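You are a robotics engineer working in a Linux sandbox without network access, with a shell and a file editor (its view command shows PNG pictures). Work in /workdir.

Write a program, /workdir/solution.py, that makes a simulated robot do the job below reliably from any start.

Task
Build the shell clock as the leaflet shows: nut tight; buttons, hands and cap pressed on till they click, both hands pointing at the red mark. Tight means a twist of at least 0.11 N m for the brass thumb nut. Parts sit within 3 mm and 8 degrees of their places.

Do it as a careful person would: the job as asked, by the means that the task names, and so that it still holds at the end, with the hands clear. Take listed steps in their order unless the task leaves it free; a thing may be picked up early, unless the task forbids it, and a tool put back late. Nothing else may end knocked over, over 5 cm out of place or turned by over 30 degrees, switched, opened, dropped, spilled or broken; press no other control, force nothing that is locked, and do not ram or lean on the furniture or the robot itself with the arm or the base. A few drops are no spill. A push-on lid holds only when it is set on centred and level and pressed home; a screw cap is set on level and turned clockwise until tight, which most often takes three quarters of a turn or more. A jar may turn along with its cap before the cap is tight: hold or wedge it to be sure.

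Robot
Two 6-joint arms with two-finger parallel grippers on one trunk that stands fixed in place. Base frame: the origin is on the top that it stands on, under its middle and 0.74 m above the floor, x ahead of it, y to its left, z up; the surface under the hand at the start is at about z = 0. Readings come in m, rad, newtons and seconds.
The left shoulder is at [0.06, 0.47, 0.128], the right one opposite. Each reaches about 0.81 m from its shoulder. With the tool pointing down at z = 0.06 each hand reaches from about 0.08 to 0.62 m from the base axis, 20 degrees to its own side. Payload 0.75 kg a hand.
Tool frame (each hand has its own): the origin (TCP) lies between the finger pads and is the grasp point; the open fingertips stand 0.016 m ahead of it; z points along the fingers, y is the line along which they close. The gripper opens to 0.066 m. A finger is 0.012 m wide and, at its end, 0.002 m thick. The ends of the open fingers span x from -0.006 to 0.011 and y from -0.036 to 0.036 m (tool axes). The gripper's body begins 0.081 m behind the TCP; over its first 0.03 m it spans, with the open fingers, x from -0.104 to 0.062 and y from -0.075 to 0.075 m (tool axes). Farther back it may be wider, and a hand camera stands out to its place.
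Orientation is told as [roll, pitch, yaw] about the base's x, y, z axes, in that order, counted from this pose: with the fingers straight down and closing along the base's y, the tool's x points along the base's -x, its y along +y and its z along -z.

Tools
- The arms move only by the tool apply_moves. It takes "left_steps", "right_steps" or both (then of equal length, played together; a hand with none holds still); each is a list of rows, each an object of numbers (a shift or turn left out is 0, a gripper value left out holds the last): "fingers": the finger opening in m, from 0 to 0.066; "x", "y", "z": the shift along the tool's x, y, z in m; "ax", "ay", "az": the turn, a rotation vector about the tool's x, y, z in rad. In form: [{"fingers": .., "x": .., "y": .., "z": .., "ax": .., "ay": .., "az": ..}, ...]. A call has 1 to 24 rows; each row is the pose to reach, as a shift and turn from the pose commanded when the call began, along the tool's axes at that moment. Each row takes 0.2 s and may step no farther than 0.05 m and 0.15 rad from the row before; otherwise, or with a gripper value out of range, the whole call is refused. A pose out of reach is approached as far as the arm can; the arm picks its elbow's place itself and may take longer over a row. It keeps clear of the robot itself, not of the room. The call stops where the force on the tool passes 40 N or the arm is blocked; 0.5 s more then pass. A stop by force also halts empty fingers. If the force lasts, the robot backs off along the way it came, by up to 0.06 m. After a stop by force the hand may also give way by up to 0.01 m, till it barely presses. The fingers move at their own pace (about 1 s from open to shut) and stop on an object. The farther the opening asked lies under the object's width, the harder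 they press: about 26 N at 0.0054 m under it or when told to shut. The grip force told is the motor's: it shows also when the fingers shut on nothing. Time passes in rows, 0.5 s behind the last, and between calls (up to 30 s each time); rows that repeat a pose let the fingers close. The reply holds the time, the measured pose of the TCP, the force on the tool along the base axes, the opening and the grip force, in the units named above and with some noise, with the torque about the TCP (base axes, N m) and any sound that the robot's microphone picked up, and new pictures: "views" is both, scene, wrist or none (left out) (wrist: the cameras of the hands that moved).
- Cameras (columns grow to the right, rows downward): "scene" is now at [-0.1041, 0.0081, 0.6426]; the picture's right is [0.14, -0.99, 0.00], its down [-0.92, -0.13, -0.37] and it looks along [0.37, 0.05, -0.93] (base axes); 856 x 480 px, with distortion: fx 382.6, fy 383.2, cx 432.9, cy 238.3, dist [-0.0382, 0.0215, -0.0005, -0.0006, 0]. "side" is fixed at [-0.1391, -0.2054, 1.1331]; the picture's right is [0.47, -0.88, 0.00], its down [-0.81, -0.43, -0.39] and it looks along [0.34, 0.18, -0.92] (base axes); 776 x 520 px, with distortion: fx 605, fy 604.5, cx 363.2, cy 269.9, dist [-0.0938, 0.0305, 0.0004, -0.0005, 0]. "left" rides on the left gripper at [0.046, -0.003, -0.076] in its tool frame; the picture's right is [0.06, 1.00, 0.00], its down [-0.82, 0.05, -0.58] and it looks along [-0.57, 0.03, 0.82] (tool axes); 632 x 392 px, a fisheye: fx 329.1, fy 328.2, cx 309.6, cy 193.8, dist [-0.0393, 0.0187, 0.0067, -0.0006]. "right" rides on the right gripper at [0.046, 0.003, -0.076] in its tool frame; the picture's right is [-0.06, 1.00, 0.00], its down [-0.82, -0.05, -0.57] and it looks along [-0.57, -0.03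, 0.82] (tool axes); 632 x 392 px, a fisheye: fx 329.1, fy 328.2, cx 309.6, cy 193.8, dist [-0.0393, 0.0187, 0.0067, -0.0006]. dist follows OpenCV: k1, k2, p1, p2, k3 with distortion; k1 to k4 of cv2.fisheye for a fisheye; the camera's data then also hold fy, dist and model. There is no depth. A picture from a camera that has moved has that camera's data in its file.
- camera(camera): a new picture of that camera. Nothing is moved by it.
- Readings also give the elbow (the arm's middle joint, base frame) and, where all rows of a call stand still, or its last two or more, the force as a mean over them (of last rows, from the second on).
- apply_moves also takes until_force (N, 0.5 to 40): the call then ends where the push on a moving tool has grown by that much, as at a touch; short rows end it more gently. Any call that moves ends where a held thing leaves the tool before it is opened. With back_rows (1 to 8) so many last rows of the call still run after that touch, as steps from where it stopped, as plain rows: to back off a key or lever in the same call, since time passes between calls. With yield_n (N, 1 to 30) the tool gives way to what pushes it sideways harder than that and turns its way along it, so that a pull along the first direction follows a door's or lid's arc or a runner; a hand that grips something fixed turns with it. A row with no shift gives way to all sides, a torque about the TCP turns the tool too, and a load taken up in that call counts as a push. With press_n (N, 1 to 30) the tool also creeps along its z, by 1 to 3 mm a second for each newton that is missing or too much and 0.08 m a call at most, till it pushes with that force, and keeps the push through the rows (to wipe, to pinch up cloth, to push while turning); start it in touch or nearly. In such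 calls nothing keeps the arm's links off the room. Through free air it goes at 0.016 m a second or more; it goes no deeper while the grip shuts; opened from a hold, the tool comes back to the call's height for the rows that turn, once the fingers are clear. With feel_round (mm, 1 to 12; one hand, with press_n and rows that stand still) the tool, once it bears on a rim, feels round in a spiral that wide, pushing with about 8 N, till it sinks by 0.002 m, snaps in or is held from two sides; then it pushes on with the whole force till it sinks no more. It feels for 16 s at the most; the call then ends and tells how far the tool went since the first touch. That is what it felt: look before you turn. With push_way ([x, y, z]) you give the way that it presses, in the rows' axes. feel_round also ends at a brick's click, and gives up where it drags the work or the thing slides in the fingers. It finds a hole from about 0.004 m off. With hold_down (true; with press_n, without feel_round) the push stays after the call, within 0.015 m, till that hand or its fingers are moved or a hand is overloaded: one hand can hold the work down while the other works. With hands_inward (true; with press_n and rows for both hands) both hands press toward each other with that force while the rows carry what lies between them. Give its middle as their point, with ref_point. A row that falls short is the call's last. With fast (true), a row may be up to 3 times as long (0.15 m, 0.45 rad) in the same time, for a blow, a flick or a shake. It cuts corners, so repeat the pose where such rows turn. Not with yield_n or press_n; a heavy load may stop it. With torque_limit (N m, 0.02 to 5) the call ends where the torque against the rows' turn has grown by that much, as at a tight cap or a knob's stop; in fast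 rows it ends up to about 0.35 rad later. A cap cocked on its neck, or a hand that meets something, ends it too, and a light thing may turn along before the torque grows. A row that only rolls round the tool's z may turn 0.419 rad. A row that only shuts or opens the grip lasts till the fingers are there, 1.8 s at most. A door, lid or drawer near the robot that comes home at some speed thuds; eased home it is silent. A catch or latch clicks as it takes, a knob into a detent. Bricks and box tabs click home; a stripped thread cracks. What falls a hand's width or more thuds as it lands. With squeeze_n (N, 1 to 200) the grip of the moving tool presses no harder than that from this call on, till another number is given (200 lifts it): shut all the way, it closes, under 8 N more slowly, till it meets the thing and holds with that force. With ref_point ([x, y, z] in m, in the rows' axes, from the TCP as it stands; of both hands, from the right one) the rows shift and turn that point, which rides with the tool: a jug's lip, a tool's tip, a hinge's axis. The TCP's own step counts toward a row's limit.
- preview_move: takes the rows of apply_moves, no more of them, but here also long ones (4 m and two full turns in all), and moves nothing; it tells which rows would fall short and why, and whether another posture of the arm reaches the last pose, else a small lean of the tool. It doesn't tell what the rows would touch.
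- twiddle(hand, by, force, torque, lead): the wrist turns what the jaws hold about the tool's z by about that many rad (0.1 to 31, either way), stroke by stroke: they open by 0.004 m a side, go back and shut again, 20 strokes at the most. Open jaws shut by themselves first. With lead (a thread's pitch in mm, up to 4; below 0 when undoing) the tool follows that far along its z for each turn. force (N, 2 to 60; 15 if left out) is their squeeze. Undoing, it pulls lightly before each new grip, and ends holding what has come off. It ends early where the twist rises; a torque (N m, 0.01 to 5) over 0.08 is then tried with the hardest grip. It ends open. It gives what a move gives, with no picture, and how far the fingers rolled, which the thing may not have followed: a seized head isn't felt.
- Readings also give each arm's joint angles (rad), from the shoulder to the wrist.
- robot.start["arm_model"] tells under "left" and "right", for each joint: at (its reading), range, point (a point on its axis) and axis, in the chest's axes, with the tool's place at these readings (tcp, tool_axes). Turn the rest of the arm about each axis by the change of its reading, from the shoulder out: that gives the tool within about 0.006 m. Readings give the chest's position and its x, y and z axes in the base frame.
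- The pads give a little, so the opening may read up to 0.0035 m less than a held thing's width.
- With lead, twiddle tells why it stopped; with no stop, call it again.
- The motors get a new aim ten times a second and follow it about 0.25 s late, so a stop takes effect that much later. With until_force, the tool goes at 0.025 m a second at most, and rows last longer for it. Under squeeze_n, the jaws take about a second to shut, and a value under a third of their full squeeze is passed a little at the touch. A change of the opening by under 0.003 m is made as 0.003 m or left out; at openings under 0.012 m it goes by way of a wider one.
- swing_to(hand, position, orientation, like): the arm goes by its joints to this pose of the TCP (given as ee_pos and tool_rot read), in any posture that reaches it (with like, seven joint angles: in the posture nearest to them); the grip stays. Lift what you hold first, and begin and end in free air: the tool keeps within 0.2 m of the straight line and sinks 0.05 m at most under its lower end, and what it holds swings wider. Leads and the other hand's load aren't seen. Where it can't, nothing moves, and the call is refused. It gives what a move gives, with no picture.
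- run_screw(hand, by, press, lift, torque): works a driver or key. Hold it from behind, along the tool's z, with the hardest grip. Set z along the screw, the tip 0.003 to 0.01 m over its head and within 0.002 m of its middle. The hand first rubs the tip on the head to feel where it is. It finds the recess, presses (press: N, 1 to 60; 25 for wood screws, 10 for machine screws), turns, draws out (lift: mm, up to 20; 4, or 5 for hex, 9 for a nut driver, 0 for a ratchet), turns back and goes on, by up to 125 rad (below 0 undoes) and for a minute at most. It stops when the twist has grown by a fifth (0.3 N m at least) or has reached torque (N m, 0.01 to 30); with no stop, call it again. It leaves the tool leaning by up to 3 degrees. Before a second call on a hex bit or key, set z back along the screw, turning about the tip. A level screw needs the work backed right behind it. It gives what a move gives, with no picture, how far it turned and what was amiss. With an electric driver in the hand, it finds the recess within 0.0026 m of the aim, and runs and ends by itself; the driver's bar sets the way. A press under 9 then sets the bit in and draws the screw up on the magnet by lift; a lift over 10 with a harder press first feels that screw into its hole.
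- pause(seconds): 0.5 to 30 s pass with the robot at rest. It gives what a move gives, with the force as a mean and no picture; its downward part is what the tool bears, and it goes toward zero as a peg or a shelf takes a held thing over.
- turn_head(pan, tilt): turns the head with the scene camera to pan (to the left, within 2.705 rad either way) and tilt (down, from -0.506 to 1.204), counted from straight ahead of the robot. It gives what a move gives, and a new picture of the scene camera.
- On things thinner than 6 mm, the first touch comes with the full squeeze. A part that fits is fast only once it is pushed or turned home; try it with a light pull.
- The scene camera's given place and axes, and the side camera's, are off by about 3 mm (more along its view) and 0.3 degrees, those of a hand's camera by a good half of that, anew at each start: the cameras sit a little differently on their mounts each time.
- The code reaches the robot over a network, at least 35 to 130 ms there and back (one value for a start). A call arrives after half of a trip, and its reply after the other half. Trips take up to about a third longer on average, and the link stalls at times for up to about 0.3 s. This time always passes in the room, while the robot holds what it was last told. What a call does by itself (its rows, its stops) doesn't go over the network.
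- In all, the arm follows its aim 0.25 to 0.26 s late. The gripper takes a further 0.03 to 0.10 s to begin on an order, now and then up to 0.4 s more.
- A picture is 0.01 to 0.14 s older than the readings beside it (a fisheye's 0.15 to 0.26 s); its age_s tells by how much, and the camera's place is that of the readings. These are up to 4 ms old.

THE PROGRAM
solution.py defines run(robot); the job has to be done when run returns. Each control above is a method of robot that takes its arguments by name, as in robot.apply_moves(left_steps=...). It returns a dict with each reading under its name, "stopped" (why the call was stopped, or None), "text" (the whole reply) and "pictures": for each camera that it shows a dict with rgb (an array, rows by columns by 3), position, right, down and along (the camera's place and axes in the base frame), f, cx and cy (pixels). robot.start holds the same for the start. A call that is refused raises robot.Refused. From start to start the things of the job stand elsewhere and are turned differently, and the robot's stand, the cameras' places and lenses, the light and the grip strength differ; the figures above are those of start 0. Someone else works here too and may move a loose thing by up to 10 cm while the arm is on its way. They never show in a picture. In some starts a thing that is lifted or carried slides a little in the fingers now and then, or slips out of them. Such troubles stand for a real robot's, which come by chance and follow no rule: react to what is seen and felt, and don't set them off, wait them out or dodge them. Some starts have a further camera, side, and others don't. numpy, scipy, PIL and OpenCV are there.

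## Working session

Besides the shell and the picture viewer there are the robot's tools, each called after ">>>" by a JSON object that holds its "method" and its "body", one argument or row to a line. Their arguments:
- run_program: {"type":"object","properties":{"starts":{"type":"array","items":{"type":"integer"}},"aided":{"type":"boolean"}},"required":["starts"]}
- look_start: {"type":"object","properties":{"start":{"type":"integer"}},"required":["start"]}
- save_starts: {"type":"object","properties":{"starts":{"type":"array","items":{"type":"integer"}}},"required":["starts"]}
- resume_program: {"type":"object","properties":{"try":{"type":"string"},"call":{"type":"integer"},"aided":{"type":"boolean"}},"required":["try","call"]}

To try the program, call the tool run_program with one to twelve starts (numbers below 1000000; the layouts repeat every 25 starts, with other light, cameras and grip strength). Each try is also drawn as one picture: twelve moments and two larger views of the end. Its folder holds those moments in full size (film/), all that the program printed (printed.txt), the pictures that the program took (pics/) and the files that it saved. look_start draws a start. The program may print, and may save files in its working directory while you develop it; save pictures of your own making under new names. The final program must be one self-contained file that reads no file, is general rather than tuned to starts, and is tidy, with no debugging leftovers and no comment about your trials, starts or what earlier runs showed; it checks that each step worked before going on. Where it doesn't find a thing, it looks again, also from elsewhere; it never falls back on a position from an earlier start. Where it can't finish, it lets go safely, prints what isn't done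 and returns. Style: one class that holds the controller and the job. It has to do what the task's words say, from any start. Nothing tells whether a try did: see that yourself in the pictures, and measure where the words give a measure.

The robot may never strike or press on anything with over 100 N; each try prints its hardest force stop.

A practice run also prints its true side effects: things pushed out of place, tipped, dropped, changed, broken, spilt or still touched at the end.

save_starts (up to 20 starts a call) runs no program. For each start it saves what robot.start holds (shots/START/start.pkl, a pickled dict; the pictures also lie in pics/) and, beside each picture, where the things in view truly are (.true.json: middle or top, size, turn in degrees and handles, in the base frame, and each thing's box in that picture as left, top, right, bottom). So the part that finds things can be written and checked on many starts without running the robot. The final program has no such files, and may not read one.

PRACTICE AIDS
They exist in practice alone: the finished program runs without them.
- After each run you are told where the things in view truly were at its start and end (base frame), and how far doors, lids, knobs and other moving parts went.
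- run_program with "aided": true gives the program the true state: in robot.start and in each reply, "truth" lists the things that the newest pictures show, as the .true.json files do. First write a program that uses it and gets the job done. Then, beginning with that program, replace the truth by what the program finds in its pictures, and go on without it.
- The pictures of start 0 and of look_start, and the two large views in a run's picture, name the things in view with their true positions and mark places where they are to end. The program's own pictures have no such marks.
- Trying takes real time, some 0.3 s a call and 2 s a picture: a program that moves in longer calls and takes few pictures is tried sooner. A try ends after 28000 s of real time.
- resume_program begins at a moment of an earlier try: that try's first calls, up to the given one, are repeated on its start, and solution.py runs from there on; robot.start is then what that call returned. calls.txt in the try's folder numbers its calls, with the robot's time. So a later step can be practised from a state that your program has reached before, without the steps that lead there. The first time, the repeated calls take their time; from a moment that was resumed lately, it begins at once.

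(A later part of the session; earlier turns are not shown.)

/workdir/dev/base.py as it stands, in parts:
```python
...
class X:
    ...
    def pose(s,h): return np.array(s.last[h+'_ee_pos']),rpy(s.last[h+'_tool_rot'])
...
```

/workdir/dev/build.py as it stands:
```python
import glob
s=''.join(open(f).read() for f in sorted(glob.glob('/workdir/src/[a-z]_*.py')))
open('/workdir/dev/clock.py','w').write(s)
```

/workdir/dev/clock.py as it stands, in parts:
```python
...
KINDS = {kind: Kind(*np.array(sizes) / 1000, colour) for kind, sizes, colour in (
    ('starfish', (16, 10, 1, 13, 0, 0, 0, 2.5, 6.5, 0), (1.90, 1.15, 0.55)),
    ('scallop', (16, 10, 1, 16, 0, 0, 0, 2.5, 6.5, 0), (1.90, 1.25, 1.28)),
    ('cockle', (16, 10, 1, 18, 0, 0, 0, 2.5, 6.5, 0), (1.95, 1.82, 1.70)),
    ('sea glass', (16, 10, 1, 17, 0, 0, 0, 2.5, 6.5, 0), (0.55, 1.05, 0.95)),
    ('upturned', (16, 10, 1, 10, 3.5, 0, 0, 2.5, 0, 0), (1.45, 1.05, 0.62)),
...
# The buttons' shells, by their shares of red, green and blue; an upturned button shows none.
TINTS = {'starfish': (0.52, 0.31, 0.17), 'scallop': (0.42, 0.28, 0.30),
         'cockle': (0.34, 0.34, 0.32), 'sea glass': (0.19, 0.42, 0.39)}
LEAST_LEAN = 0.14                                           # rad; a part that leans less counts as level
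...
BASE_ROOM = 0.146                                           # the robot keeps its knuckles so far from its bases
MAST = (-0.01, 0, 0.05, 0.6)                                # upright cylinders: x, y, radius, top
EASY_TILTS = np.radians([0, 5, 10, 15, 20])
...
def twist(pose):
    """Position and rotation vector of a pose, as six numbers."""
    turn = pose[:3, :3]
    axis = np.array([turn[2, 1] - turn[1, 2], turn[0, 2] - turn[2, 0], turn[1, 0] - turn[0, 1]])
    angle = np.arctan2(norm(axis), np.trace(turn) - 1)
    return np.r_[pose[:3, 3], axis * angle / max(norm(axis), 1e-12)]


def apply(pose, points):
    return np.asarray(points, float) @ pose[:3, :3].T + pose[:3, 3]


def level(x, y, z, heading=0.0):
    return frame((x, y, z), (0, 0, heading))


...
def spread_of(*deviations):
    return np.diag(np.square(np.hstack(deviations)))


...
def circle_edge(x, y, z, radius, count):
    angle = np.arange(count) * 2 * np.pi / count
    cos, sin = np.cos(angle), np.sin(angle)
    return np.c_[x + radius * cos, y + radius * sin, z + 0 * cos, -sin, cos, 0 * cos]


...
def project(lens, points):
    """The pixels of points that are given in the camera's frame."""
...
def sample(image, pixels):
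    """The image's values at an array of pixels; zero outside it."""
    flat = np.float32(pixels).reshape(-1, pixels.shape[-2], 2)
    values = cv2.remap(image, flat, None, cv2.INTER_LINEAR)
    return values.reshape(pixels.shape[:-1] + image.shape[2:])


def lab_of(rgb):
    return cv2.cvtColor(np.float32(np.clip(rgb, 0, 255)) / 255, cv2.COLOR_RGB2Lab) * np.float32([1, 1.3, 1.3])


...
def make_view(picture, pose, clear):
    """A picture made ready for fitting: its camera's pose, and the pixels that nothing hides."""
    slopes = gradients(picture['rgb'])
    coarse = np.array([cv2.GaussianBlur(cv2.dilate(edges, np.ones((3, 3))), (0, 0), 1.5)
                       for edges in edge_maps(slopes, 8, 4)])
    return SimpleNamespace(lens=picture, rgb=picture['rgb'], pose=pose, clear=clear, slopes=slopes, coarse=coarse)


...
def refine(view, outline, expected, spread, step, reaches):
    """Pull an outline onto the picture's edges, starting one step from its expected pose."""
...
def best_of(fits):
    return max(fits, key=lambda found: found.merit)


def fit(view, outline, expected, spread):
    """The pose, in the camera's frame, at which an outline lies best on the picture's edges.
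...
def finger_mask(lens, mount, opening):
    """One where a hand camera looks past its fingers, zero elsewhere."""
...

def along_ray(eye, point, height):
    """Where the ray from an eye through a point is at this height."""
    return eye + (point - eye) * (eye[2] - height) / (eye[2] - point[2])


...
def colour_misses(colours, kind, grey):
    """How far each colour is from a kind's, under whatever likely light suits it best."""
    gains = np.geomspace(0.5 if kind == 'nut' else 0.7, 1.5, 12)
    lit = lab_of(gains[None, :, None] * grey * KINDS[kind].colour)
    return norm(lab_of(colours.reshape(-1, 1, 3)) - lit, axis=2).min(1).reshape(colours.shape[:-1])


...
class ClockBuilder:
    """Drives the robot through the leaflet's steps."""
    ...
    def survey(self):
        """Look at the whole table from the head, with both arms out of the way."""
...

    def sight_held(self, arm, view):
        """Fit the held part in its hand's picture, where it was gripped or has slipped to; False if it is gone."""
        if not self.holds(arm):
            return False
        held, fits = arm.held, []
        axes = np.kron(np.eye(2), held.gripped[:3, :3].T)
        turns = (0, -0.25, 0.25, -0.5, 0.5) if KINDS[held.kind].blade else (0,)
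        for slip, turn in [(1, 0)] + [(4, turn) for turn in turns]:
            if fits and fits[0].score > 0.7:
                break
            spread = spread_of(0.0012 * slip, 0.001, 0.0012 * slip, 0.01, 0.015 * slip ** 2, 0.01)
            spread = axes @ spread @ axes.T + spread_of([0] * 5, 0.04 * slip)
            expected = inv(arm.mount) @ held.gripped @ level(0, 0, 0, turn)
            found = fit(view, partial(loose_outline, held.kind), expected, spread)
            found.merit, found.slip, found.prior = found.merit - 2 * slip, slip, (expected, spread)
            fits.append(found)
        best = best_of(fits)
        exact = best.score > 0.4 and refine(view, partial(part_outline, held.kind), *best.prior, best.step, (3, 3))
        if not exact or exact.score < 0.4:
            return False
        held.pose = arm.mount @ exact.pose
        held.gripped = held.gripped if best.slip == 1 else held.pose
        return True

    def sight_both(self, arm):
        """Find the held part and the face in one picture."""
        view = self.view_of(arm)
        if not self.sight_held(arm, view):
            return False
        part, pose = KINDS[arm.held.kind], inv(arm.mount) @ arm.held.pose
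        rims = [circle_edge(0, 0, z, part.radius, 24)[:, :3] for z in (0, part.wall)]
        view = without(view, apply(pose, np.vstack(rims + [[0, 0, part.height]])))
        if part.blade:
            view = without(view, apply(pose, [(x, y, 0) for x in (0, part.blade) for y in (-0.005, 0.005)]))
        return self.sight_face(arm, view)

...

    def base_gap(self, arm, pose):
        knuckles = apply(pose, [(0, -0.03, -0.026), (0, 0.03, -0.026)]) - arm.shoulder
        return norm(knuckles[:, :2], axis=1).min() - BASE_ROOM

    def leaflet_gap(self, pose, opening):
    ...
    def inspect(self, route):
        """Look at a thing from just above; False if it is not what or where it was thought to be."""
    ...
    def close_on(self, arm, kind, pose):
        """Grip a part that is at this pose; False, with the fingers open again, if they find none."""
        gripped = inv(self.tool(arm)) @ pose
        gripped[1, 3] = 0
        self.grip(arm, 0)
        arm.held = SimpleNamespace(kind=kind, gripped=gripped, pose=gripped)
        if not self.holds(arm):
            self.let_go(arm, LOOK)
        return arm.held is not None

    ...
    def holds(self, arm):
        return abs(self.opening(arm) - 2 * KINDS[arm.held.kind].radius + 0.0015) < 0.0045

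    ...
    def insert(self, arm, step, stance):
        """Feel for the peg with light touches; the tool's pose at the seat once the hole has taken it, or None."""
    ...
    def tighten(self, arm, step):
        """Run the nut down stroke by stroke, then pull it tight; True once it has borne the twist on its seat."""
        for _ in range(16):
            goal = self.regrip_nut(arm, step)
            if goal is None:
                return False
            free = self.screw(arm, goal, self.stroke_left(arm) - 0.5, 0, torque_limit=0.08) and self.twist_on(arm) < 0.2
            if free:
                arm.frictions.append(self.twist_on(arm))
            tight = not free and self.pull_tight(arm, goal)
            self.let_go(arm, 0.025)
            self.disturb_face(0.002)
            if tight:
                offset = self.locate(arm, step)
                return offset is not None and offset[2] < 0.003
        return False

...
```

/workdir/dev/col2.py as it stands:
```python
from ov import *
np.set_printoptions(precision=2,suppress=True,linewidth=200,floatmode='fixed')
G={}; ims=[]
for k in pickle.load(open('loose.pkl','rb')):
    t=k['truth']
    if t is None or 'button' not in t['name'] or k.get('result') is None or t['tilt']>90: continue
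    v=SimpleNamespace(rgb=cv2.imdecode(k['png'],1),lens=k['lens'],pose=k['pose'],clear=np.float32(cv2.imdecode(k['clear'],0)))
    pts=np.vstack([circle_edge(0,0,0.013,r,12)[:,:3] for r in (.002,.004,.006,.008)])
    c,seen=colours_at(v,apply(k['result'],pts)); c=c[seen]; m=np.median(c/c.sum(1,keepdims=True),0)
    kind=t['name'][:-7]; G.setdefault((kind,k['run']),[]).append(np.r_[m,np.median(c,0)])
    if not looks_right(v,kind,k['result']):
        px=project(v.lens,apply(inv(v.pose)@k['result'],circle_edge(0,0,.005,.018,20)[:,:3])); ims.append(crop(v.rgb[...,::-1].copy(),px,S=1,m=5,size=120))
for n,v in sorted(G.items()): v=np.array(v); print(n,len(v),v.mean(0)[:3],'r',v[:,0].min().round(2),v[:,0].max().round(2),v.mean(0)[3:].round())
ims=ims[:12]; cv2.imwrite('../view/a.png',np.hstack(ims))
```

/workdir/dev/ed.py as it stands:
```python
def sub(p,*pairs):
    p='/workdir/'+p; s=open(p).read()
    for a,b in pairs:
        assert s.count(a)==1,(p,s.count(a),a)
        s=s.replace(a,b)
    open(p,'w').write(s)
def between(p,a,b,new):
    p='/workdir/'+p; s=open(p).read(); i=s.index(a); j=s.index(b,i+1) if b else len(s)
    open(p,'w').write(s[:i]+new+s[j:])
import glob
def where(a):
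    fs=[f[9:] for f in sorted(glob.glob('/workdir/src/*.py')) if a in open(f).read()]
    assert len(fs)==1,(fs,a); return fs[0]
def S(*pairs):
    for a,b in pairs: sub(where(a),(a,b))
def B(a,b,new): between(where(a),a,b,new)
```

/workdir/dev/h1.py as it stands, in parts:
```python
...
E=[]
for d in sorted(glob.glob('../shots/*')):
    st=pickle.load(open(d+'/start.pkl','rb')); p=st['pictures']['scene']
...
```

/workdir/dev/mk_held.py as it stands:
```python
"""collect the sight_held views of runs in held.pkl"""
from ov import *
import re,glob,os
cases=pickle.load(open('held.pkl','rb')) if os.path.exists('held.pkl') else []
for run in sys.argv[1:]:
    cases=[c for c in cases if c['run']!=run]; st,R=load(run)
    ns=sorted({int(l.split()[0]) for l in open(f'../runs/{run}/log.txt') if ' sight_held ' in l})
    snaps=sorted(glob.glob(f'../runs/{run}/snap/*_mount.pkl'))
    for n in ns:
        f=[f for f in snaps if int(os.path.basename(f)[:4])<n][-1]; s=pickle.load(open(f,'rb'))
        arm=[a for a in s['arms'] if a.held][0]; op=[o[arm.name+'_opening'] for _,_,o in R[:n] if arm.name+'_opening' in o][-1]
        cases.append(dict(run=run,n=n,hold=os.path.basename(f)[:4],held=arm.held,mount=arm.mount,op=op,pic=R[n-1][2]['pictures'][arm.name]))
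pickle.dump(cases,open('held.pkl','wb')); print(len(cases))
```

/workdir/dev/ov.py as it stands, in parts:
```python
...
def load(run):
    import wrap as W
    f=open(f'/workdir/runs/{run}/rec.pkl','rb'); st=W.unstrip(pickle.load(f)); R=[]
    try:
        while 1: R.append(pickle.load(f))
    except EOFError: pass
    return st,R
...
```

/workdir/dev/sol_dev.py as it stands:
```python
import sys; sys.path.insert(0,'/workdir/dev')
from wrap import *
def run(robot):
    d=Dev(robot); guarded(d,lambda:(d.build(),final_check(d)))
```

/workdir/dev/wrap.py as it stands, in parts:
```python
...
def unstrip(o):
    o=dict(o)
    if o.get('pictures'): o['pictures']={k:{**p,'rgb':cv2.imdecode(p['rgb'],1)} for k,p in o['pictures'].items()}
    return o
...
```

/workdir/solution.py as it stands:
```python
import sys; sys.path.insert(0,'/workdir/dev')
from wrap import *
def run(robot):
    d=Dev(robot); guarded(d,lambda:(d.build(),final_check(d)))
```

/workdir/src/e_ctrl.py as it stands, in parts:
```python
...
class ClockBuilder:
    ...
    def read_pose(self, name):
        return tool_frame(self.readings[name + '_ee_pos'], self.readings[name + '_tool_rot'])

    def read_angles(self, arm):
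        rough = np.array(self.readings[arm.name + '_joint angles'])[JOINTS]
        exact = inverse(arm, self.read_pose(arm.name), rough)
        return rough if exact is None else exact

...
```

```bash
cd /workdir/dev; python mk_held.py 024_start{58,43,53,29,40,74} 021_start{50,57,36,45}; cat > t_mv.py <<'E'
from ov import *
import clock,time,copy,os
np.set_printoptions(precision=1,suppress=True,linewidth=200,floatmode='fixed')
cases=pickle.load(open('held.pkl','rb')); st=pickle.load(open('../shots/0/start.pkl','rb')); c=ClockBuilder(SimpleNamespace(start=st))
arm=c.arms[0]; last=None; S=[]; real=clock.fit; half=int(sys.argv[1]); runs=sorted({k['run'] for k in cases})[half::2]
def ft(*a): f=real(*a); S.append(f.score); return f
clock.fit=ft
def shift_of(a,b,px):
    mask=np.zeros(a.clear.shape,np.uint8); cv2.fillConvexPoly(mask,cv2.convexHull(np.int32(px)),1)
    x,y,w,h=cv2.boundingRect(mask)
    A,B=[np.dstack([s.sum(2) if 0 else s[...,0] for s in v.slopes]) for v in (a,b)]
    A,B=[Z/(norm(Z,axis=2,keepdims=True)+1) for Z in (A,B)]
    sc=cv2.matchTemplate(B[y-10:y+h+10,x-10:x+w+10],(A*mask[...,None])[y:y+h,x:x+w],cv2.TM_CCORR)
    e=np.sqrt((A**2*mask[...,None]).sum()*(B**2*mask[...,None]).sum())
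    return np.array(np.unravel_index(sc.argmax(),sc.shape))-10,sc.max()/e,sc[10,10]/e
out=[]
for k in cases:
    if k['run'] not in runs: continue
    if (k['run'],k['hold'])!=last: arm.held=copy.deepcopy(k['held']); last=(k['run'],k['hold']); prev=None
    p={**k['pic'],'rgb':cv2.imdecode(k['pic']['rgb'],1)}; arm.mount=k['mount']; c.readings['left_opening']=k['op']; S.clear()
    v=make_view(p,None,finger_mask(p,arm.mount,k['op'])); before=arm.held.pose; g=arm.held.gripped
    ok=c.sight_held(arm,v); d=twist(inv(before)@arm.held.pose)*1000; part=KINDS[arm.held.kind]
    sh=None
    if prev is not None:
        px=project(v.lens,apply(inv(arm.mount)@before,circle_edge(0,0,part.wall,.85*part.radius,24)[:,:3])); sh=shift_of(prev,v,px)
    out.append((k['run'],k['n'],arm.held.kind,ok,d,sh,g is not arm.held.gripped,list(S)))
    prev=v
pickle.dump(out,open('mv%d.pkl'%half,'wb'))
E
(python t_mv.py 0 & python t_mv.py 1; wait); python - <<'E'
import pickle,numpy as np
from numpy.linalg import norm
np.set_printoptions(precision=1,suppress=True,linewidth=200,floatmode='fixed')
R=pickle.load(open('mv0.pkl','rb'))+pickle.load(open('mv1.pkl','rb')); print(len(R),'firsts',sum(r[5] is None for r in R))
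for run,n,kind,ok,d,sh,slip,S in R:
    if not ok or (slip and (norm(d[:3])>1.8 or norm(d[3:5])>60)) or (sh is not None and (norm(sh[0])>1.5 or norm(d[:3])>1.5)):
        print(run[2:].replace('_start','s'),n,kind,'ok' if ok else 'FAIL','slip'*slip,d,None if sh is None else '%s %.2f %.2f'%sh,np.round(S,2).tolist()[:3])
for kind in {r[2] for r in R}:
    v=[r[5][2] for r in R if r[2]==kind and r[5] is not None and not r[5][0].any()]; n1=sum(r[2]==kind and r[5] is not None and 0<norm(r[5][0])<1.5 for r in R)
    print(kind,len(v),n1,np.percentile(v,(0,5,50)).round(2).tolist())
E
```

```text
602
602 firsts 255
3s2 32 washer ok slip [  -0.4   -1.1    2.0  225.7 -126.3    0.9] None [0.55, 0.87]
4s53 806 hour hand ok  [-0.5  0.0  0.8 -1.0 10.0 -0.6] [-8 -6] 0.21 -0.02 [0.77]
4s40 285 cockle ok  [ -0.5   0.2   2.1  -8.6 -12.3  -0.0] [0 0] 0.93 0.93 [0.68, 0.68]
4s40 666 hour hand ok  [-0.3 -0.0  0.4  1.1  7.9 -0.8] [ 10 -10] 0.25 -0.07 [0.89]
4s74 116 scallop ok slip [  3.1  -2.9  -4.8 149.2 139.6   0.5] [0 0] 0.95 0.95 [0.5, 0.62]
4s74 120 scallop ok  [ 0.5 -0.2 -1.7 14.9 15.1 -0.1] [0 0] 0.97 0.97 [0.57, 0.57]
4s74 189 scallop ok slip [  1.2  -4.2  -5.0 199.3  44.6   0.1] [0 0] 0.95 0.95 [0.52, 0.62]
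4s74 195 scallop ok  [ 0.9 -0.3 -1.4  8.7 -8.2 -0.1] [0 0] 0.97 0.97 [0.57, 0.53]
4s74 270 scallop ok  [  0.2   0.4  -2.4 -11.2   1.6   0.0] [0 0] 0.97 0.97 [0.62, 0.61]
4s74 275 scallop ok  [-0.2 -0.4  2.3  7.2 -0.9 -0.0] [0 0] 0.97 0.97 [0.66, 0.73]
4s74 834 hour hand ok  [ 0.1  0.0  0.1  1.0 -5.9 -0.9] [ 10 -10] 0.29 -0.07 [0.83]
4s74 870 minute hand ok  [ 0.2 -0.0  0.4  0.5 -0.1  0.7] [-3  5] 0.33 0.18 [0.81]
1s57 72 scallop ok  [-0.0  0.0 -0.1  2.9  2.2  0.0] [10  2] 0.31 0.28 [0.84]
9s39 334 cockle ok  [ 0.9 -0.8 -2.3 19.4 20.6 -0.1] [0 0] 0.99 0.99 [0.56, 0.55]
9s39 766 hour hand ok  [ 0.2 -0.0 -0.2  0.7  2.4 -0.0] [-5  5] 0.31 -0.12 [0.81]
4s58 375 sea glass ok  [ 0.0 -0.1 -1.1  0.8 -3.9  0.0] [-3  0] 0.78 0.58 [0.7]
4s58 479 sea glass ok  [-0.4  0.4 -3.0 18.0 15.9 -0.0] [-6  0] 0.63 0.27 [0.86]
4s58 760 hour hand ok  [-0.1 -0.0  0.2  1.0  4.5  1.1] [ 10 -10] 0.18 -0.03 [0.86]
4s58 805 minute hand ok  [ 0.2 -0.0  0.3 -0.5 -2.6  0.3] [-5  3] 0.34 0.24 [0.82]
4s29 716 hour hand ok  [ 0.0 -0.0  0.1  2.2 -5.1  1.2] [-5  7] 0.18 -0.11 [0.8]
4s29 754 minute hand ok  [ 0.1  0.0  0.2  0.7 -0.3 -1.0] [6 0] 0.35 0.32 [0.84]
1s36 195 cockle ok  [ -0.4   0.4   2.2 -13.2 -10.3   0.0] [0 0] 0.98 0.98 [0.59, 0.62]
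1s36 258 cockle ok  [ 0.4  0.3  2.0 -6.4  8.2  0.0] [0 0] 0.98 0.98 [0.63, 0.66]
sea glass 60 8 [0.63, 0.67, 0.83]
sand dollar 16 0 [0.28, 0.67, 0.89]
starfish 15 0 [0.78, 0.8, 0.93]
hour hand 21 2 [0.46, 0.71, 0.89]
nut 14 0 [0.71, 0.74, 0.84]
minute hand 19 4 [0.35, 0.66, 0.87]
cap 13 1 [0.97, 0.97, 0.98]
scallop 65 0 [0.89, 0.92, 0.97]
washer 23 0 [0.58, 0.7, 0.86]
cockle 74 0 [0.92, 0.93, 0.97]
```

```bash
cd /workdir/runs; awk '$1>=275 && $1<=300' 024_start58/log.txt | grep -v "NOTE truth\|sight_face\|survey" | cut -c1-190; echo;  awk '$1>=546 && $1<=580' 024_start74/log.txt | grep -v "NOTE truth\|sight_face\|survey\|push_home" | cut -c1-200; echo; for s in 58 43 53 29 40 74; do grep -c "descend held" 024_start$s/log.txt; done; grep -h "pull_tight" 024_start*/log.txt | sed -E 's/held-seat \[[^]]*\] //' | cut -c1-90 | awk '{printf "%s | ", $0} /->/{print ""}' | sed -E 's/ +/ /g; s/pull_tight //g; s/F \[[^]]* ([-0-9.]+)\]/F\1/g; s/J7 [-0-9.]+ op [0-9.]+//g'
```

```text
 275 search -> upturned
 275 NOTE roll left cost -0.6 at [522.5 258.9   6.0] axis0 [ 29.1 -21.3  93.3] turn 143 tilt 35 put [392.9 284.1  39.9] tilt 48 axis [-84.0  48.5 -24.4] cpu 1.0
 278 align x1 True [2.9 0.3 0.8] lag [ 1.9 13.1  3.8 -0.8  1.7  4.9]
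 279 fit 91 sight_thing 0.66 n95 [ -0.8  -0.6   0.3 209.7 302.0   9.9]
 279 inspect -> True
 279 NOTE roll left cost -1.0 at [523.1 257.3   6.0] axis0 [ 29.6 -20.4  93.3] turn -24 tilt 48 put [369.0 234.8  37.1] tilt 35 axis [ 80.8 -53.9 -23.8] cpu 0.6
 284 align x3 True [0.2 0.7 0.7] lag [  7.8   6.2  12.0  30.0  -4.1 -30.0]
 285 fit 92 sight_thing 0.66 n98 [ -1.4  -3.5   0.3 159.6 249.1   9.6]
 285 pick -> False
 285 turn_over -> None
 285 STEP ('cockle', 11) False
 289 NOTE parts upt:2.3[522.0 260.0]
 289 fit 93 sight_thing 0.77 n98 [ -2.9   4.9   6.4 204.3 318.0  12.2]
 290 search -> upturned
 290 NOTE roll left cost -0.8 at [522.8 258.7   6.0] axis0 [ 31.2 -19.8  92.9] turn 147 tilt 35 put [392.9 284.1  39.9] tilt 48 axis [-83.8  48.4 -25.3] cpu 1.0
 294 align x2 True [-0.5 -0.1  1.1] lag [  5.5   5.6  14.5  -3.5 -11.0   8.4]
 295 fit 94 sight_thing 0.70 n95 [ -1.1  -0.6   0.3 211.5 300.3   9.5]
 295 inspect -> True
 295 NOTE roll left cost -0.6 at [523.2 257.0   6.0] axis0 [ 29.5 -20.5  93.3] turn 145 tilt 35 put [314.2 205.8  39.9] tilt 48 axis [-68.6  68.6 -24.3] cpu 0.6
 297 align x1 True [-0.3 -0.2  1.6] lag [  5.5   5.6  14.5  -3.5 -11.0   8.4]
 298 fit 95 sight_thing 0.70 n94 [ -1.7   0.8   0.3 159.7 309.6 -24.1]
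 299 align x1 True [ 0.5 -0.7  0.6] lag [  5.5   5.6  14.5  -3.5 -11.0   8.4]
 300 sink tip [523.7 257.0  13.3] F [1.0 0.1 2.3] T -0.01 op 44.0/0 

 546 mount -> True
 547   off [-14.2   1.5  -9.9  46.5 -37.9  35.7] face [ 231.9   -2.8 2884.9]
 547 fit 165 locate 0.91 n127 [-0.3  0.1 -0.3  1.5 26.9 -0.0]
 547 fit 166 locate 0.91 n127 [-0.2  0.1 -5.2  1.4 26.0 -0.0]
 547 locate -> [-0.3  0.1 -0.3  1.5 26.9 -0.0]
 547 fasten -> True
 547 STEP ('sea glass', 8) True
 549 PLAN ('sea glass', 10) t=1009 left cost 3.0 at [121.6 355.3  12.0] turn -59 tilt 20 spot None cpu 3.6
 550 TEXT ["left hand out of reach, approached as far as the arm can: row 11 (row 11: the arm would meet the robot's body; short by 0.009 m and 0.0 rad)"]
 551 inspect -> False
 551 STEP ('sea glass', 10) False
 553 PLAN ('sea glass', 10) t=1019 left cost 4.7 at [121.6 355.3  12.0] turn -75 tilt 40 spot [120.0 160.0  12.0] cpu 4.1
 555 align x1 True [-1.1  2.3 -0.5] lag [-3.5 -0.5 13.2  1.3 -0.3 -3.6]
 556 fit 167 sight_thing 0.97 n104 [ 0.2  2.1  0.3 20.9  3.3  0.0]
 556 inspect -> True
 556 replan ('sea glass', 10) t=1030 left cost 4.7 at [121.8 357.3  12.3] turn -75 tilt 40 spot [120.0 160.0  12.0] cpu 3.6
 559 align x2 True [0.6 0.0 0.3] lag [-2.1 -0.6  6.9 -0.2 -0.5 -0.4]
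 560 fit 168 sight_thing 0.94 n105 [ 0.1  0.0 -0.3 23.2 11.3 -0.0]
 561 align x1 True [0.3 0.3 0.7] lag [-2.1 -0.6  6.9 -0.2 -0.5 -0.4]
 562 sink tip [122.5 357.0  19.0] F [ 1.4 -1.3  1.8] T -0.07 op 44.3/0 
 563 sink tip [122.4 356.5  17.3] F [ 0.4 -0.7  2.6] T 0.03 op 44.3/0 
 563 sink -> True
 564 pick tip [122.2 357.4  17.2] F [-0.4  0.9  1.7] T -0.02 op 30.7/33 
 565 pick -> True
 566 TEXT ["left hand out of reach, approached as far as the arm can: row 12 (row 12: the arm would meet the robot's body; short by 0.028 m and 0.0 rad)"]
 567 TEXT ["left hand out of reach, approached as far as the arm can: row 2 (row 2: the arm would meet the robot's body; short by 0.019 m and 0.0 rad)"]
 568 set_down -> False
 572 align x2 False [ 0.6 -1.7  4.6] lag [-0.6 10.0  8.8 -2.5 -4.8  0.7]
 572 sink -> False
 573 set_down held-seat [  90.4 -147.5  -23.9] F [-0.3 -0.2  2.3] T -0.03 J7 -1.13 op 39.4 
 574 set_down -> True
 574 STEP ('sea glass', 10) False
 577 PLAN ('sea glass', 10) t=1076 left cost 0.0 at [109.6 103.8  12.0] turn -75 tilt 0 spot None cpu 0.1
 579 align x1 True [ 1.0 -0.5  0.3] lag [-0.6 10.0  8.8 -2.5 -4.8  0.7]
 580 fit 169 sight_thing 0.88 n114 [ -1.1   1.2  -0.2 -21.7  -3.7  -0.0]
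 580 inspect -> True
 580 replan ('sea glass', 10) t=1084 left cost 0.0 at [108.5 105.1  11.8] turn -75 tilt 0 spot None cpu 0.1

27
23
22
23
24
23
 686 -> True | 
 633 -> True | 
 775 -> False | 
 788 -> True | 
 763 -> False | 
 777 -> True | 
 707 -> True | 
 805 -> True | 
```

```bash
cd /workdir/dev; python - <<'E'
from ov import *
np.set_printoptions(precision=2,suppress=True,linewidth=200)
st,R=load('024_start74'); c=ClockBuilder(SimpleNamespace(start=st)); arm=c.arms[0]
for n in (549,550,555,565,566,567,568,569,572):
    for ct,k,o in R[:n]: c.readings.update(o)
    T=c.read_pose('left'); print(n,R[n-1][0],len(R[n-1][1].get('left_steps',[])),T[:3,3]*1000,'z',T[:3,2],'x',T[:3,0],c.read_angles(arm),'gap %.0f'%(1000*c.base_gap(arm,T)))
E
cd ../runs; for s in 58 43 53 29 40 74; do grep -B9 "pull_tight -> True" 024_start$s/log.txt | grep "screw" | sed -E 's/.*held-seat \[ *[-0-9.]+ +[-0-9.]+ +([-0-9.]+)\] F \[[^]]*[ ]([-0-9.]+)\] T ([-0-9.]+).*/z\1 F\2 T\3/' | tr '\n' '|'; echo; done
```

```text
549 camera 0 [288.6 473.8 216.1] z [-0.0  0.0 -1.0] x [-1.0  0.0  0.0] [ 0.0 -0.4  2.0 -0.0  1.6 -0.0] gap 84
550 apply_moves 12 [125.2 361.4  75.6] z [-0.1  0.4 -0.9] x [-0.4  0.8  0.4] [ 1.1 -0.3  2.5 -0.0  1.4 -0.0] gap -8
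555 apply_moves 9 [127.9 355.0  67.3] z [-0.1  0.7 -0.7] x [-0.1  0.7  0.7] [ 1.2 -0.0  2.4 -0.1  1.5 -0.1] gap -1
565 apply_moves 5 [128.0 359.9  58.2] z [-0.1  0.7 -0.7] x [-0.1  0.7  0.7] [ 1.2  0.0  2.4 -0.1  1.5 -0.1] gap -6
566 apply_moves 13 [116.4 153.2  83.2] z [ 0.5  0.5 -0.7] x [0.5 0.5 0.7] [ 1.7  0.3  1.8 -0.5  1.6 -0.6] gap 162
567 apply_moves 2 [107.5 147.8  96.2] z [ 0.5  0.5 -0.7] x [0.5 0.5 0.7] [ 1.7  0.4  1.7 -0.5  1.7 -0.6] gap 167
568 swing_to 0 [107.5 148.0  94.6] z [ 0.5  0.5 -0.7] x [0.5 0.5 0.7] [ 1.7  0.4  1.7 -0.5  1.7 -0.6] gap 167
569 apply_moves 5 [106.5 151.4 137.6] z [ 0.5  0.5 -0.7] x [0.5 0.5 0.7] [ 1.7  0.3  1.7 -0.5  1.8 -0.7] gap 164
572 apply_moves 15 [112.2 107.3  42.5] z [ 0.6 -0.3 -0.7] x [ 0.6 -0.4  0.7] [ 1.8  0.2  2.3 -1.1  0.8 -1.1] gap 187
z-0.5 F1.0 T-0.27|z-0.6 F0.1 T0.23|z-0.6 F-1.3 T0.27|z-0.6 F-0.1 T0.36|
z-0.5 F-0.3 T-0.05|z-0.6 F7.4 T0.35|z-0.6 F5.8 T0.39|
z-0.9 F1.7 T-0.25|z-1.1 F10.1 T0.25|z-1.3 F10.7 T0.43|z-1.3 F11.1 T0.37|
z-0.2 F-0.7 T-0.22|z-0.2 F-1.5 T0.19|z-0.2 F-1.5 T0.21|z-0.2 F-0.9 T0.20|z-0.4 F0.0 T0.24|z-0.4 F2.3 T0.23|z-0.4 F-0.5 T0.26|z-0.4 F-0.4 T0.29|z-0.5 F0.1 T0.29|
z-0.8 F-0.2 T-0.15|z-0.7 F-1.2 T0.17|z-0.7 F-2.0 T0.26|z-0.7 F-1.7 T0.24|z-0.7 F-0.7 T0.25|z-0.7 F-2.8 T0.30|z-0.7 F-2.1 T0.29|
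z-0.9 F1.9 T-0.18|z-0.9 F1.4 T0.27|z-0.9 F2.7 T0.20|z-0.9 F3.0 T0.31|z-0.9 F2.5 T0.31|
```

```bash
cd /workdir/runs; for s in 58 43 53 29 40 74; do echo "== $s"; grep " screw held\|pull_tight ->\|torque grew" 024_start$s/log.txt | sed -E 's/.*held-seat \[ *[-0-9.]+ +[-0-9.]+ +([-0-9.]+)\] F \[[^]]*[ ]([-0-9.]+)\] T ([-0-9.]+) J7 ([-0-9.]+).*/(z\1 T\3 J\4)/; s/.*torque grew.*/STOP/; s/.*pull_tight -> /=/' | tr '\n' ' '; echo; done; ls 024_start29; tail -3 024_start29/printed.txt; python - <<'E'
import sys; sys.path.insert(0,'/workdir/dev')
from ov import *
st,R=load('024_start74'); c=ClockBuilder(SimpleNamespace(start=st)); arm=c.arms[0]; print(arm.hand_length)
for n in (566,567):
    for ct,k,o in R[:n]: c.readings.update(o)
    T=c.read_pose('left'); w=apply(T,(0,0,-arm.hand_length)); print(w,norm(w[:2]-MAST[:2]))
print([t for t in R[-5][2].get('truth',[]) if 'nut' in t['name']] or [t for _,_,o in R[-60:] for t in o.get('truth') or [] if 'nut' in t['name']][-1:])
E
```

```text
== 58
(z4.7 T0.07 J2.73) (z-1.8 T0.07 J2.23) (z-2.8 T0.08 J2.23) (z-1.9 T0.06 J2.23) (z-2.5 T0.04 J2.23) (z-3.1 T0.06 J2.23) (z-2.2 T0.11 J2.23) (z-1.0 T0.13 J2.23) STOP (z-0.5 T-0.27 J-2.11) (z-0.6 T0.23 J-2.07) (z-0.6 T0.27 J-2.04) (z-0.6 T0.36 J-2.01) =True 
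== 43
(z4.6 T0.07 J2.66) (z-1.9 T0.11 J2.15) (z-2.1 T0.13 J2.15) (z-0.8 T0.14 J2.16) (z-1.6 T0.10 J2.16) (z-1.2 T0.09 J2.16) (z-1.0 T0.12 J2.16) (z-1.5 T0.16 J2.16) STOP (z-0.8 T-0.24 J-2.56) (z-0.6 T0.07 J-2.51) (z-0.7 T0.05 J-2.46) (z-0.8 T-0.01 J-2.41) (z-0.9 T0.16 J-2.36) (z-0.9 T0.18 J-2.32) (z-0.8 T0.20 J-2.28) (z-0.8 T0.19 J-2.24) (z-0.9 T0.21 J-2.20) =False STOP (z-0.5 T-0.05 J-2.78) (z-0.6 T0.35 J-2.73) (z-0.6 T0.39 J-2.68) =True 
== 53
(z4.6 T0.11 J2.69) (z-1.3 T0.10 J2.18) (z-1.5 T0.14 J2.19) (z-1.2 T0.12 J2.19) (z-0.9 T0.08 J2.18) (z-1.3 T0.07 J2.18) (z-2.1 T0.09 J2.19) (z-2.8 T0.09 J2.19) STOP (z-1.0 T-0.24 J-2.46) (z-1.0 T0.22 J-2.43) (z-1.1 T0.27 J-2.40) (z-1.0 T0.24 J-2.37) (z-1.1 T0.26 J-2.34) (z-1.0 T0.21 J-2.31) (z-1.2 T0.16 J-2.27) (z-1.2 T0.24 J-2.24) (z-1.3 T0.21 J-2.21) =False STOP (z-0.9 T-0.25 J-2.70) (z-1.1 T0.25 J-2.66) (z-1.3 T0.43 J-2.62) (z-1.3 T0.37 J-2.59) =True 
== 29
(z5.1 T0.14 J2.71) (z-3.3 T0.11 J2.21) (z-1.2 T0.09 J2.22) (z-1.7 T0.09 J2.22) (z-1.4 T0.11 J2.22) (z-1.6 T0.10 J2.21) (z-1.2 T0.11 J2.22) (z-1.9 T0.18 J2.22) STOP (z-0.2 T-0.22 J-2.40) (z-0.2 T0.19 J-2.38) (z-0.2 T0.21 J-2.34) (z-0.2 T0.20 J-2.31) (z-0.4 T0.24 J-2.28) (z-0.4 T0.23 J-2.25) (z-0.4 T0.26 J-2.22) (z-0.4 T0.29 J-2.19) (z-0.5 T0.29 J-2.16) =True 
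== 40
(z4.8 T0.09 J2.71) (z-2.1 T0.08 J2.21) (z-0.8 T0.14 J2.22) (z-2.9 T0.14 J2.21) (z-1.4 T0.10 J2.21) (z-1.8 T0.12 J2.21) (z-2.6 T0.11 J2.21) (z-2.3 T0.10 J2.21) STOP (z-0.8 T-0.15 J-1.01) (z-0.7 T0.17 J-0.97) (z-0.7 T0.26 J-0.93) (z-0.7 T0.24 J-0.89) (z-0.7 T0.25 J-0.86) (z-0.7 T0.30 J-0.82) (z-0.7 T0.29 J-0.79) =True 
== 74
(z5.0 T0.09 J2.86) (z-1.6 T0.09 J2.36) (z-1.0 T0.09 J2.36) (z-1.1 T0.10 J2.36) (z-2.1 T0.07 J2.36) (z-2.6 T0.08 J2.36) (z-1.6 T0.05 J2.36) (z-2.6 T0.09 J2.36) STOP (z-0.9 T-0.18 J-2.41) (z-0.9 T0.27 J-2.38) (z-0.9 T0.20 J-2.35) (z-0.9 T0.31 J-2.32) (z-0.9 T0.31 J-2.29) =True 
calls.txt
film
film.png
final.png
log.txt
loose.pkl
ov
pics
printed.txt
rec.pkl
snap
solution.py
done 18 calls 811 t 1570.9 cpu 91
0.1997265380463999
[0.0 0.1 0.2] 0.06575814319548282
[0.0 0.1 0.2] 0.055510365805967694
[{'name': 'brass thumb nut', 'centre': [0.219, -0.007, 0.057], 'size': [0.025, 0.025, 0.008], 'yaw': 111.0, 'tilt': 0, 'foot_top_z': [0.053, 0.061]}]
```

```bash
cd /workdir/dev; python - <<'E'
from ed import *
S(("""TINTS = {'starfish': (0.52, 0.31, 0.17), 'scallop': (0.42, 0.28, 0.30),
         'cockle': (0.34, 0.34, 0.32), 'sea glass': (0.19, 0.42, 0.39)}""",
"""TINTS = {'starfish': (0.46, 0.34, 0.20), 'scallop': (0.39, 0.30, 0.31),
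         'cockle': (0.345, 0.338, 0.317), 'sea glass': (0.22, 0.40, 0.38)}"""),
("""    \"\"\"How far each colour is from a kind's, under whatever likely light suits it best.\"\"\"""","""    \"\"\"How far each colour is from a kind's, under whatever likely light suits it best; even light is likeliest.\"\"\""""),
("""    return norm(lab_of(colours.reshape(-1, 1, 3)) - lit, axis=2).min(1).reshape(colours.shape[:-1])
""","""    misses = norm(lab_of(colours.reshape(-1, 1, 3)) - lit, axis=2) + 8 * np.abs(np.log(gains))
    return misses.min(1).reshape(colours.shape[:-1])
"""),
("""def along_ray(""","""def pattern_of(view, kind, pose):
    \"\"\"The edges on a part's top as a unit vector, which stays the same while the part rests in the picture.\"\"\"
    part = KINDS[kind]
    rings = [circle_edge(0, 0, part.wall, radius, 72)[:, :3] for radius in part.radius * np.linspace(0.2, 0.85, 16)]
    pixels = project(view.lens, apply(pose, np.array(rings)))
    slopes = np.dstack([sample(slope, pixels)[..., 0] for slope in view.slopes])
    slopes /= norm(slopes, axis=2, keepdims=True) + 1
    return slopes.ravel() / (norm(slopes) + 1e-9)


def along_ray("""),
("""        return norm(knuckles[:, :2], axis=1).min() - BASE_ROOM
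""","""        wrist = apply(pose, (0, 0, -arm.hand_length))
        return min(norm(knuckles[:, :2], axis=1).min() - BASE_ROOM, norm(wrist[:2] - MAST[:2]) - MAST_ROOM)
"""),
("""    def base_gap(self, arm, pose):
""","""    def base_gap(self, arm, pose):
        \"\"\"How far a hand stays from where the robot would stop it, at its arm's base or the head's mast.\"\"\"
"""),
("""MAST = (""","""MAST_ROOM = 0.085                                           # and its wrists so far from the mast
MAST = ("""),
("gripped=gripped, pose=gripped)","gripped=gripped, pose=gripped, pattern=None, score=0)"),
)
B("""    def sight_held(self""","""    def sight_both(""","""    def sight_held(self, arm, view):
        \"\"\"Fit the held part in its hand's picture, where it was gripped or has slipped to; False if it is gone.

        While a button's shell looks the same, it has not moved, and only a clearer fit replaces the last one.
        \"\"\"
        if not self.holds(arm):
            return False
        held, fits = arm.held, []
        still = held.pattern is not None and held.pattern @ pattern_of(view, held.kind, inv(arm.mount) @ held.pose) > 0.85
        axes = np.kron(np.eye(2), held.gripped[:3, :3].T)
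        turns = (0, -0.25, 0.25, -0.5, 0.5) if KINDS[held.kind].blade else (0,)
        for slip, turn in [(1, 0)] + [(4, turn) for turn in turns]:
            if fits and (still or fits[0].score > 0.7):
                break
            spread = spread_of(0.0012 * slip, 0.001, 0.0012 * slip, 0.01, 0.015 * slip ** 2, 0.01)
            spread = axes @ spread @ axes.T + spread_of([0] * 5, 0.04 * slip)
            expected = inv(arm.mount) @ held.gripped @ level(0, 0, 0, turn)
            found = fit(view, partial(loose_outline, held.kind), expected, spread)
            found.merit, found.slip, found.prior = found.merit - 2 * slip, slip, (expected, spread)
            fits.append(found)
        best = best_of(fits)
        exact = best.score > 0.4 and refine(view, partial(part_outline, held.kind), *best.prior, best.step, (3, 3))
        if not exact or exact.score < (held.score if still else 0.4):
            return still
        held.pose, held.score = arm.mount @ exact.pose, exact.score
        held.gripped = held.gripped if best.slip == 1 else held.pose
        held.pattern = pattern_of(view, held.kind, exact.pose) if held.kind in TINTS else None
        return True

""")
sub('dev/t_mv.py',("prev=None\n","prev=None; arm.held.pattern=None\n"),("    sh=None\n","    sh=None\n"))
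E
python build.py; (python t_mv.py 0 & python t_mv.py 1; wait); python - <<'E'
import pickle,numpy as np
from numpy.linalg import norm
np.set_printoptions(precision=1,suppress=True,linewidth=200,floatmode='fixed')
R=pickle.load(open('mv0.pkl','rb'))+pickle.load(open('mv1.pkl','rb')); print(len(R),'firsts',sum(r[5] is None for r in R))
for run,n,kind,ok,d,sh,slip,S in R:
    if 'hand' in kind: continue
    if not ok or (slip and (norm(d[:3])>1.8 or norm(d[3:5])>60)) or (sh is not None and (norm(sh[0])>.5 or norm(d[:3])>1.5)):
        print(run[2:].replace('_start','s'),n,kind,'ok' if ok else 'FAIL','slip'*slip,d,None if sh is None else '%s %.2f %.2f'%sh,np.round(S,2).tolist()[:3])
E
python col2.py | wc -l; python -c "
import cv2; print(cv2.imread('/workdir/view/a.png').shape)"; ls v*.py; tail -15 v3.py
```

```text
602 firsts 255
9s32 329 sea glass ok  [-0.0 -0.2 -0.3 -9.7  9.7 -0.1] [-1  0] 0.78 0.70 [0.75]
9s32 393 sea glass ok  [-0.1 -0.0  0.4  1.9 -0.4  0.0] [1 0] 0.74 0.73 [0.89]
3s2 32 washer ok slip [  -0.4   -1.1    2.0  225.7 -126.3    0.9] None [0.55, 0.87]
4s53 480 sea glass ok  [-0.1 -0.3  1.0  7.5 -4.3  0.0] [-1  0] 0.83 0.83 [0.81]
4s53 508 sea glass ok  [-0.1  0.2  0.6  2.7 -6.7 -0.0] [-1  0] 0.76 0.75 [0.87]
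4s53 874 cap ok  [-0.0  0.1 -0.4  3.3 -2.5 -0.0] [-1  0] 0.97 0.97 [0.89]
4s40 285 cockle ok  [ -0.5   0.2   2.1  -8.6 -12.3  -0.0] [0 0] 0.93 0.93 [0.68]
4s40 360 sea glass ok  [ 0.1 -0.0 -0.3  4.2  0.2 -0.0] [-1  0] 0.71 0.70 [0.76]
4s40 392 sea glass ok  [-0.2  0.0  0.4 -0.5  6.5  0.0] [ 0 -1] 0.65 0.65 [0.88]
1s57 72 scallop ok  [-0.0  0.0 -0.1  2.9  2.2  0.0] [10  2] 0.31 0.28 [0.84]
9s39 334 cockle ok  [ 0.9 -0.8 -2.3 19.4 20.6 -0.1] [0 0] 0.99 0.99 [0.56]
9s39 500 sea glass ok  [ 0.0  0.1 -0.1  4.4 -0.9 -0.0] [-1  0] 0.83 0.78 [0.79]
4s58 375 sea glass ok  [ 0.0 -0.1 -1.1  0.8 -3.9  0.0] [-3  0] 0.78 0.58 [0.7]
4s58 409 sea glass ok  [-0.1  0.0  0.1 -5.7 -8.3 -0.0] [-1  0] 0.77 0.77 [0.87]
4s58 479 sea glass ok  [-0.4  0.4 -3.0 18.0 15.9 -0.0] [-6  0] 0.63 0.27 [0.86]
1s36 195 cockle ok  [ -0.4   0.4   2.2 -13.2 -10.3   0.0] [0 0] 0.98 0.98 [0.59]
1s36 258 cockle ok  [ 0.4  0.3  2.0 -6.4  8.2  0.0] [0 0] 0.98 0.98 [0.63]
40
(120, 120, 3)
v1.py
v2.py
v3.py
    f=[t for t in th if 'face' in t['name']][0]
    d=np.hypot(X-c[0],Y-c[1]); a=im.astype(float)
    w=np.clip((a[...,2]-a[...,0])/a[...,2]-.15,0,.2)*(d<.11)
    yaw=np.degrees(np.arctan2(-(w*(Y-c[1])).sum(),-(w*(X-c[0])).sum()))
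    second=S[d>.02].max()
    im,X,Y=topv(pic,.021); E=edges(im)
    Ss={r:ring(E,r) for r in (.007,.0125,.014,.016,.027)}
    out={}
    for t in th:
        if 'face' in t['name']: continue
        r=t['size'][0]/2; r=min(Ss,key=lambda x:abs(x-r)); m=np.hypot(X-t['centre'][0],Y-t['centre'][1])<.009
        out.setdefault(t['name'].split()[-2][:4],[]).append(Ss[r][m].max())
    print(s,((c-f['centre'][:2])*1000).round(0),round((yaw-f['yaw']-90+180)%360-180,1),'%.2f %.2f'%(S.max(),second),{k:round(float(min(v)),2) for k,v in out.items()},round(time.time()-t0,1))
    if s in (8,16,24): ims+=[np.uint8(np.clip(Ss[r]*300,0,255))[::-1,::-1,None].repeat(3,2) for r in (.007,.016)]+[im[::-1,::-1,::-1]]
  montage(ims,'../view/a.png',3)
```

```bash
cd /workdir/dev; cat > t_head.py <<'E'
from ov import *
import clock,glob,os,json,wrap as W,inspect
src=inspect.getsource(clock.colour_misses)
cases=[]
for d in sorted(glob.glob('../shots/*')):
    st=pickle.load(open(d+'/start.pkl','rb')); t=json.load(open(glob.glob(d+'/pics/*scene*.true.json')[0])); cases.append((d[9:],st,{**st,'text':''},t))
for run in sorted(glob.glob('../runs/02[14]_start*')):
    st,R=load(run[8:]); o=[o for ct,a,o in R if ct=='camera' and a['camera']=='scene'][0]; cases.append((run[8:],st,W.unstrip(o),o['truth']))
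for pen in sys.argv[1:]:
    exec(src.replace('8 * np.abs',pen+' * np.abs'),vars(clock)); bad=[]; D=[]
    for name,st,o,truth in cases:
        c=ClockBuilder(SimpleNamespace(start=st,camera=lambda camera:o))
        for a in c.arms: a.parked=True
        if not c.survey(): bad.append(name+':nosurvey'); continue
        for t in truth:
            if 'face' in t['name']: continue
            m=[x for x in c.things if norm(x.pose[:2,3]-t['centre'][:2])<.016]
            if not m or not m[0].kind: bad.append('%s:%s-'%(name,t['name'][:3]))
            elif m[0].kind not in t['name']: bad.append('%s:%s>%s'%(name,t['name'][:3],m[0].kind[:3]))
            else: D.append(m[0].doubt)
        for x in c.things:
            if x.kind and ('hand' in x.kind or x.kind=='cap'): D.append(x.doubt)
    print(pen,len(bad),' '.join(bad),'doubts',np.percentile(D,(50,95,99)).round(1),(np.array(D)>3).sum())
E
(python t_head.py 0 16 & python t_head.py 8; wait)
```

```text
Traceback (most recent call last):
  File "/workdir/dev/t_head.py", line 16, in <module>
    if 'face' in t['name']: continue
                 ~^^^^^^^^
TypeError: string indices must be integers, not 'str'
Traceback (most recent call last):
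  File "/workdir/dev/t_head.py", line 16, in <module>
    if 'face' in t['name']: continue
                 ~^^^^^^^^
TypeError: string indices must be integers, not 'str'
```

```bash
cd /workdir/dev; sed -i "s/cases.append((d\[9:\],st,{\*\*st,'text':''},t))/cases.append((d[9:],st,{**st,'text':''},t['things']))/" t_head.py; (python t_head.py 0 16 & python t_head.py 8; wait)
```

```text
8 14 1008:coc- 108:coc- 18:sca- 33:coc- 38:coc- 58:coc- 8:coc- 021_start45:sca>coc 021_start45:coc>sca 024_start43:sca- 024_start43:sca>coc 024_start43:coc>sca 024_start43:coc>sca 024_start58:coc- doubts [1.0 2.1 2.5] 1
0 14 1008:coc- 108:coc- 18:sca- 33:coc- 38:coc- 58:coc- 8:coc- 021_start45:sca>coc 021_start45:coc>sca 024_start43:sca- 024_start43:sca>coc 024_start43:coc>sca 024_start43:coc>sca 024_start58:coc- doubts [0.9 2.0 2.3] 1
16 13 1008:coc- 108:coc- 18:sca- 33:coc- 38:coc- 58:coc- 8:coc- 021_start45:sca>coc 021_start45:coc>sca 024_start43:sca- 024_start43:sca>coc 024_start43:coc>sca 024_start58:coc- doubts [1.0 2.2 2.6] 1
```

```bash
cd /workdir/dev; python - <<'E'
from ed import *
S(("for _ in range(16)):\n            steps.pop","for _ in range(20)):\n            steps.pop"),("+ 8 * np.abs(np.log(gains))","+ 12 * np.abs(np.log(gains))"))
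E
python build.py; cp sol_dev.py ../solution.py
```

```text
(no output)
```

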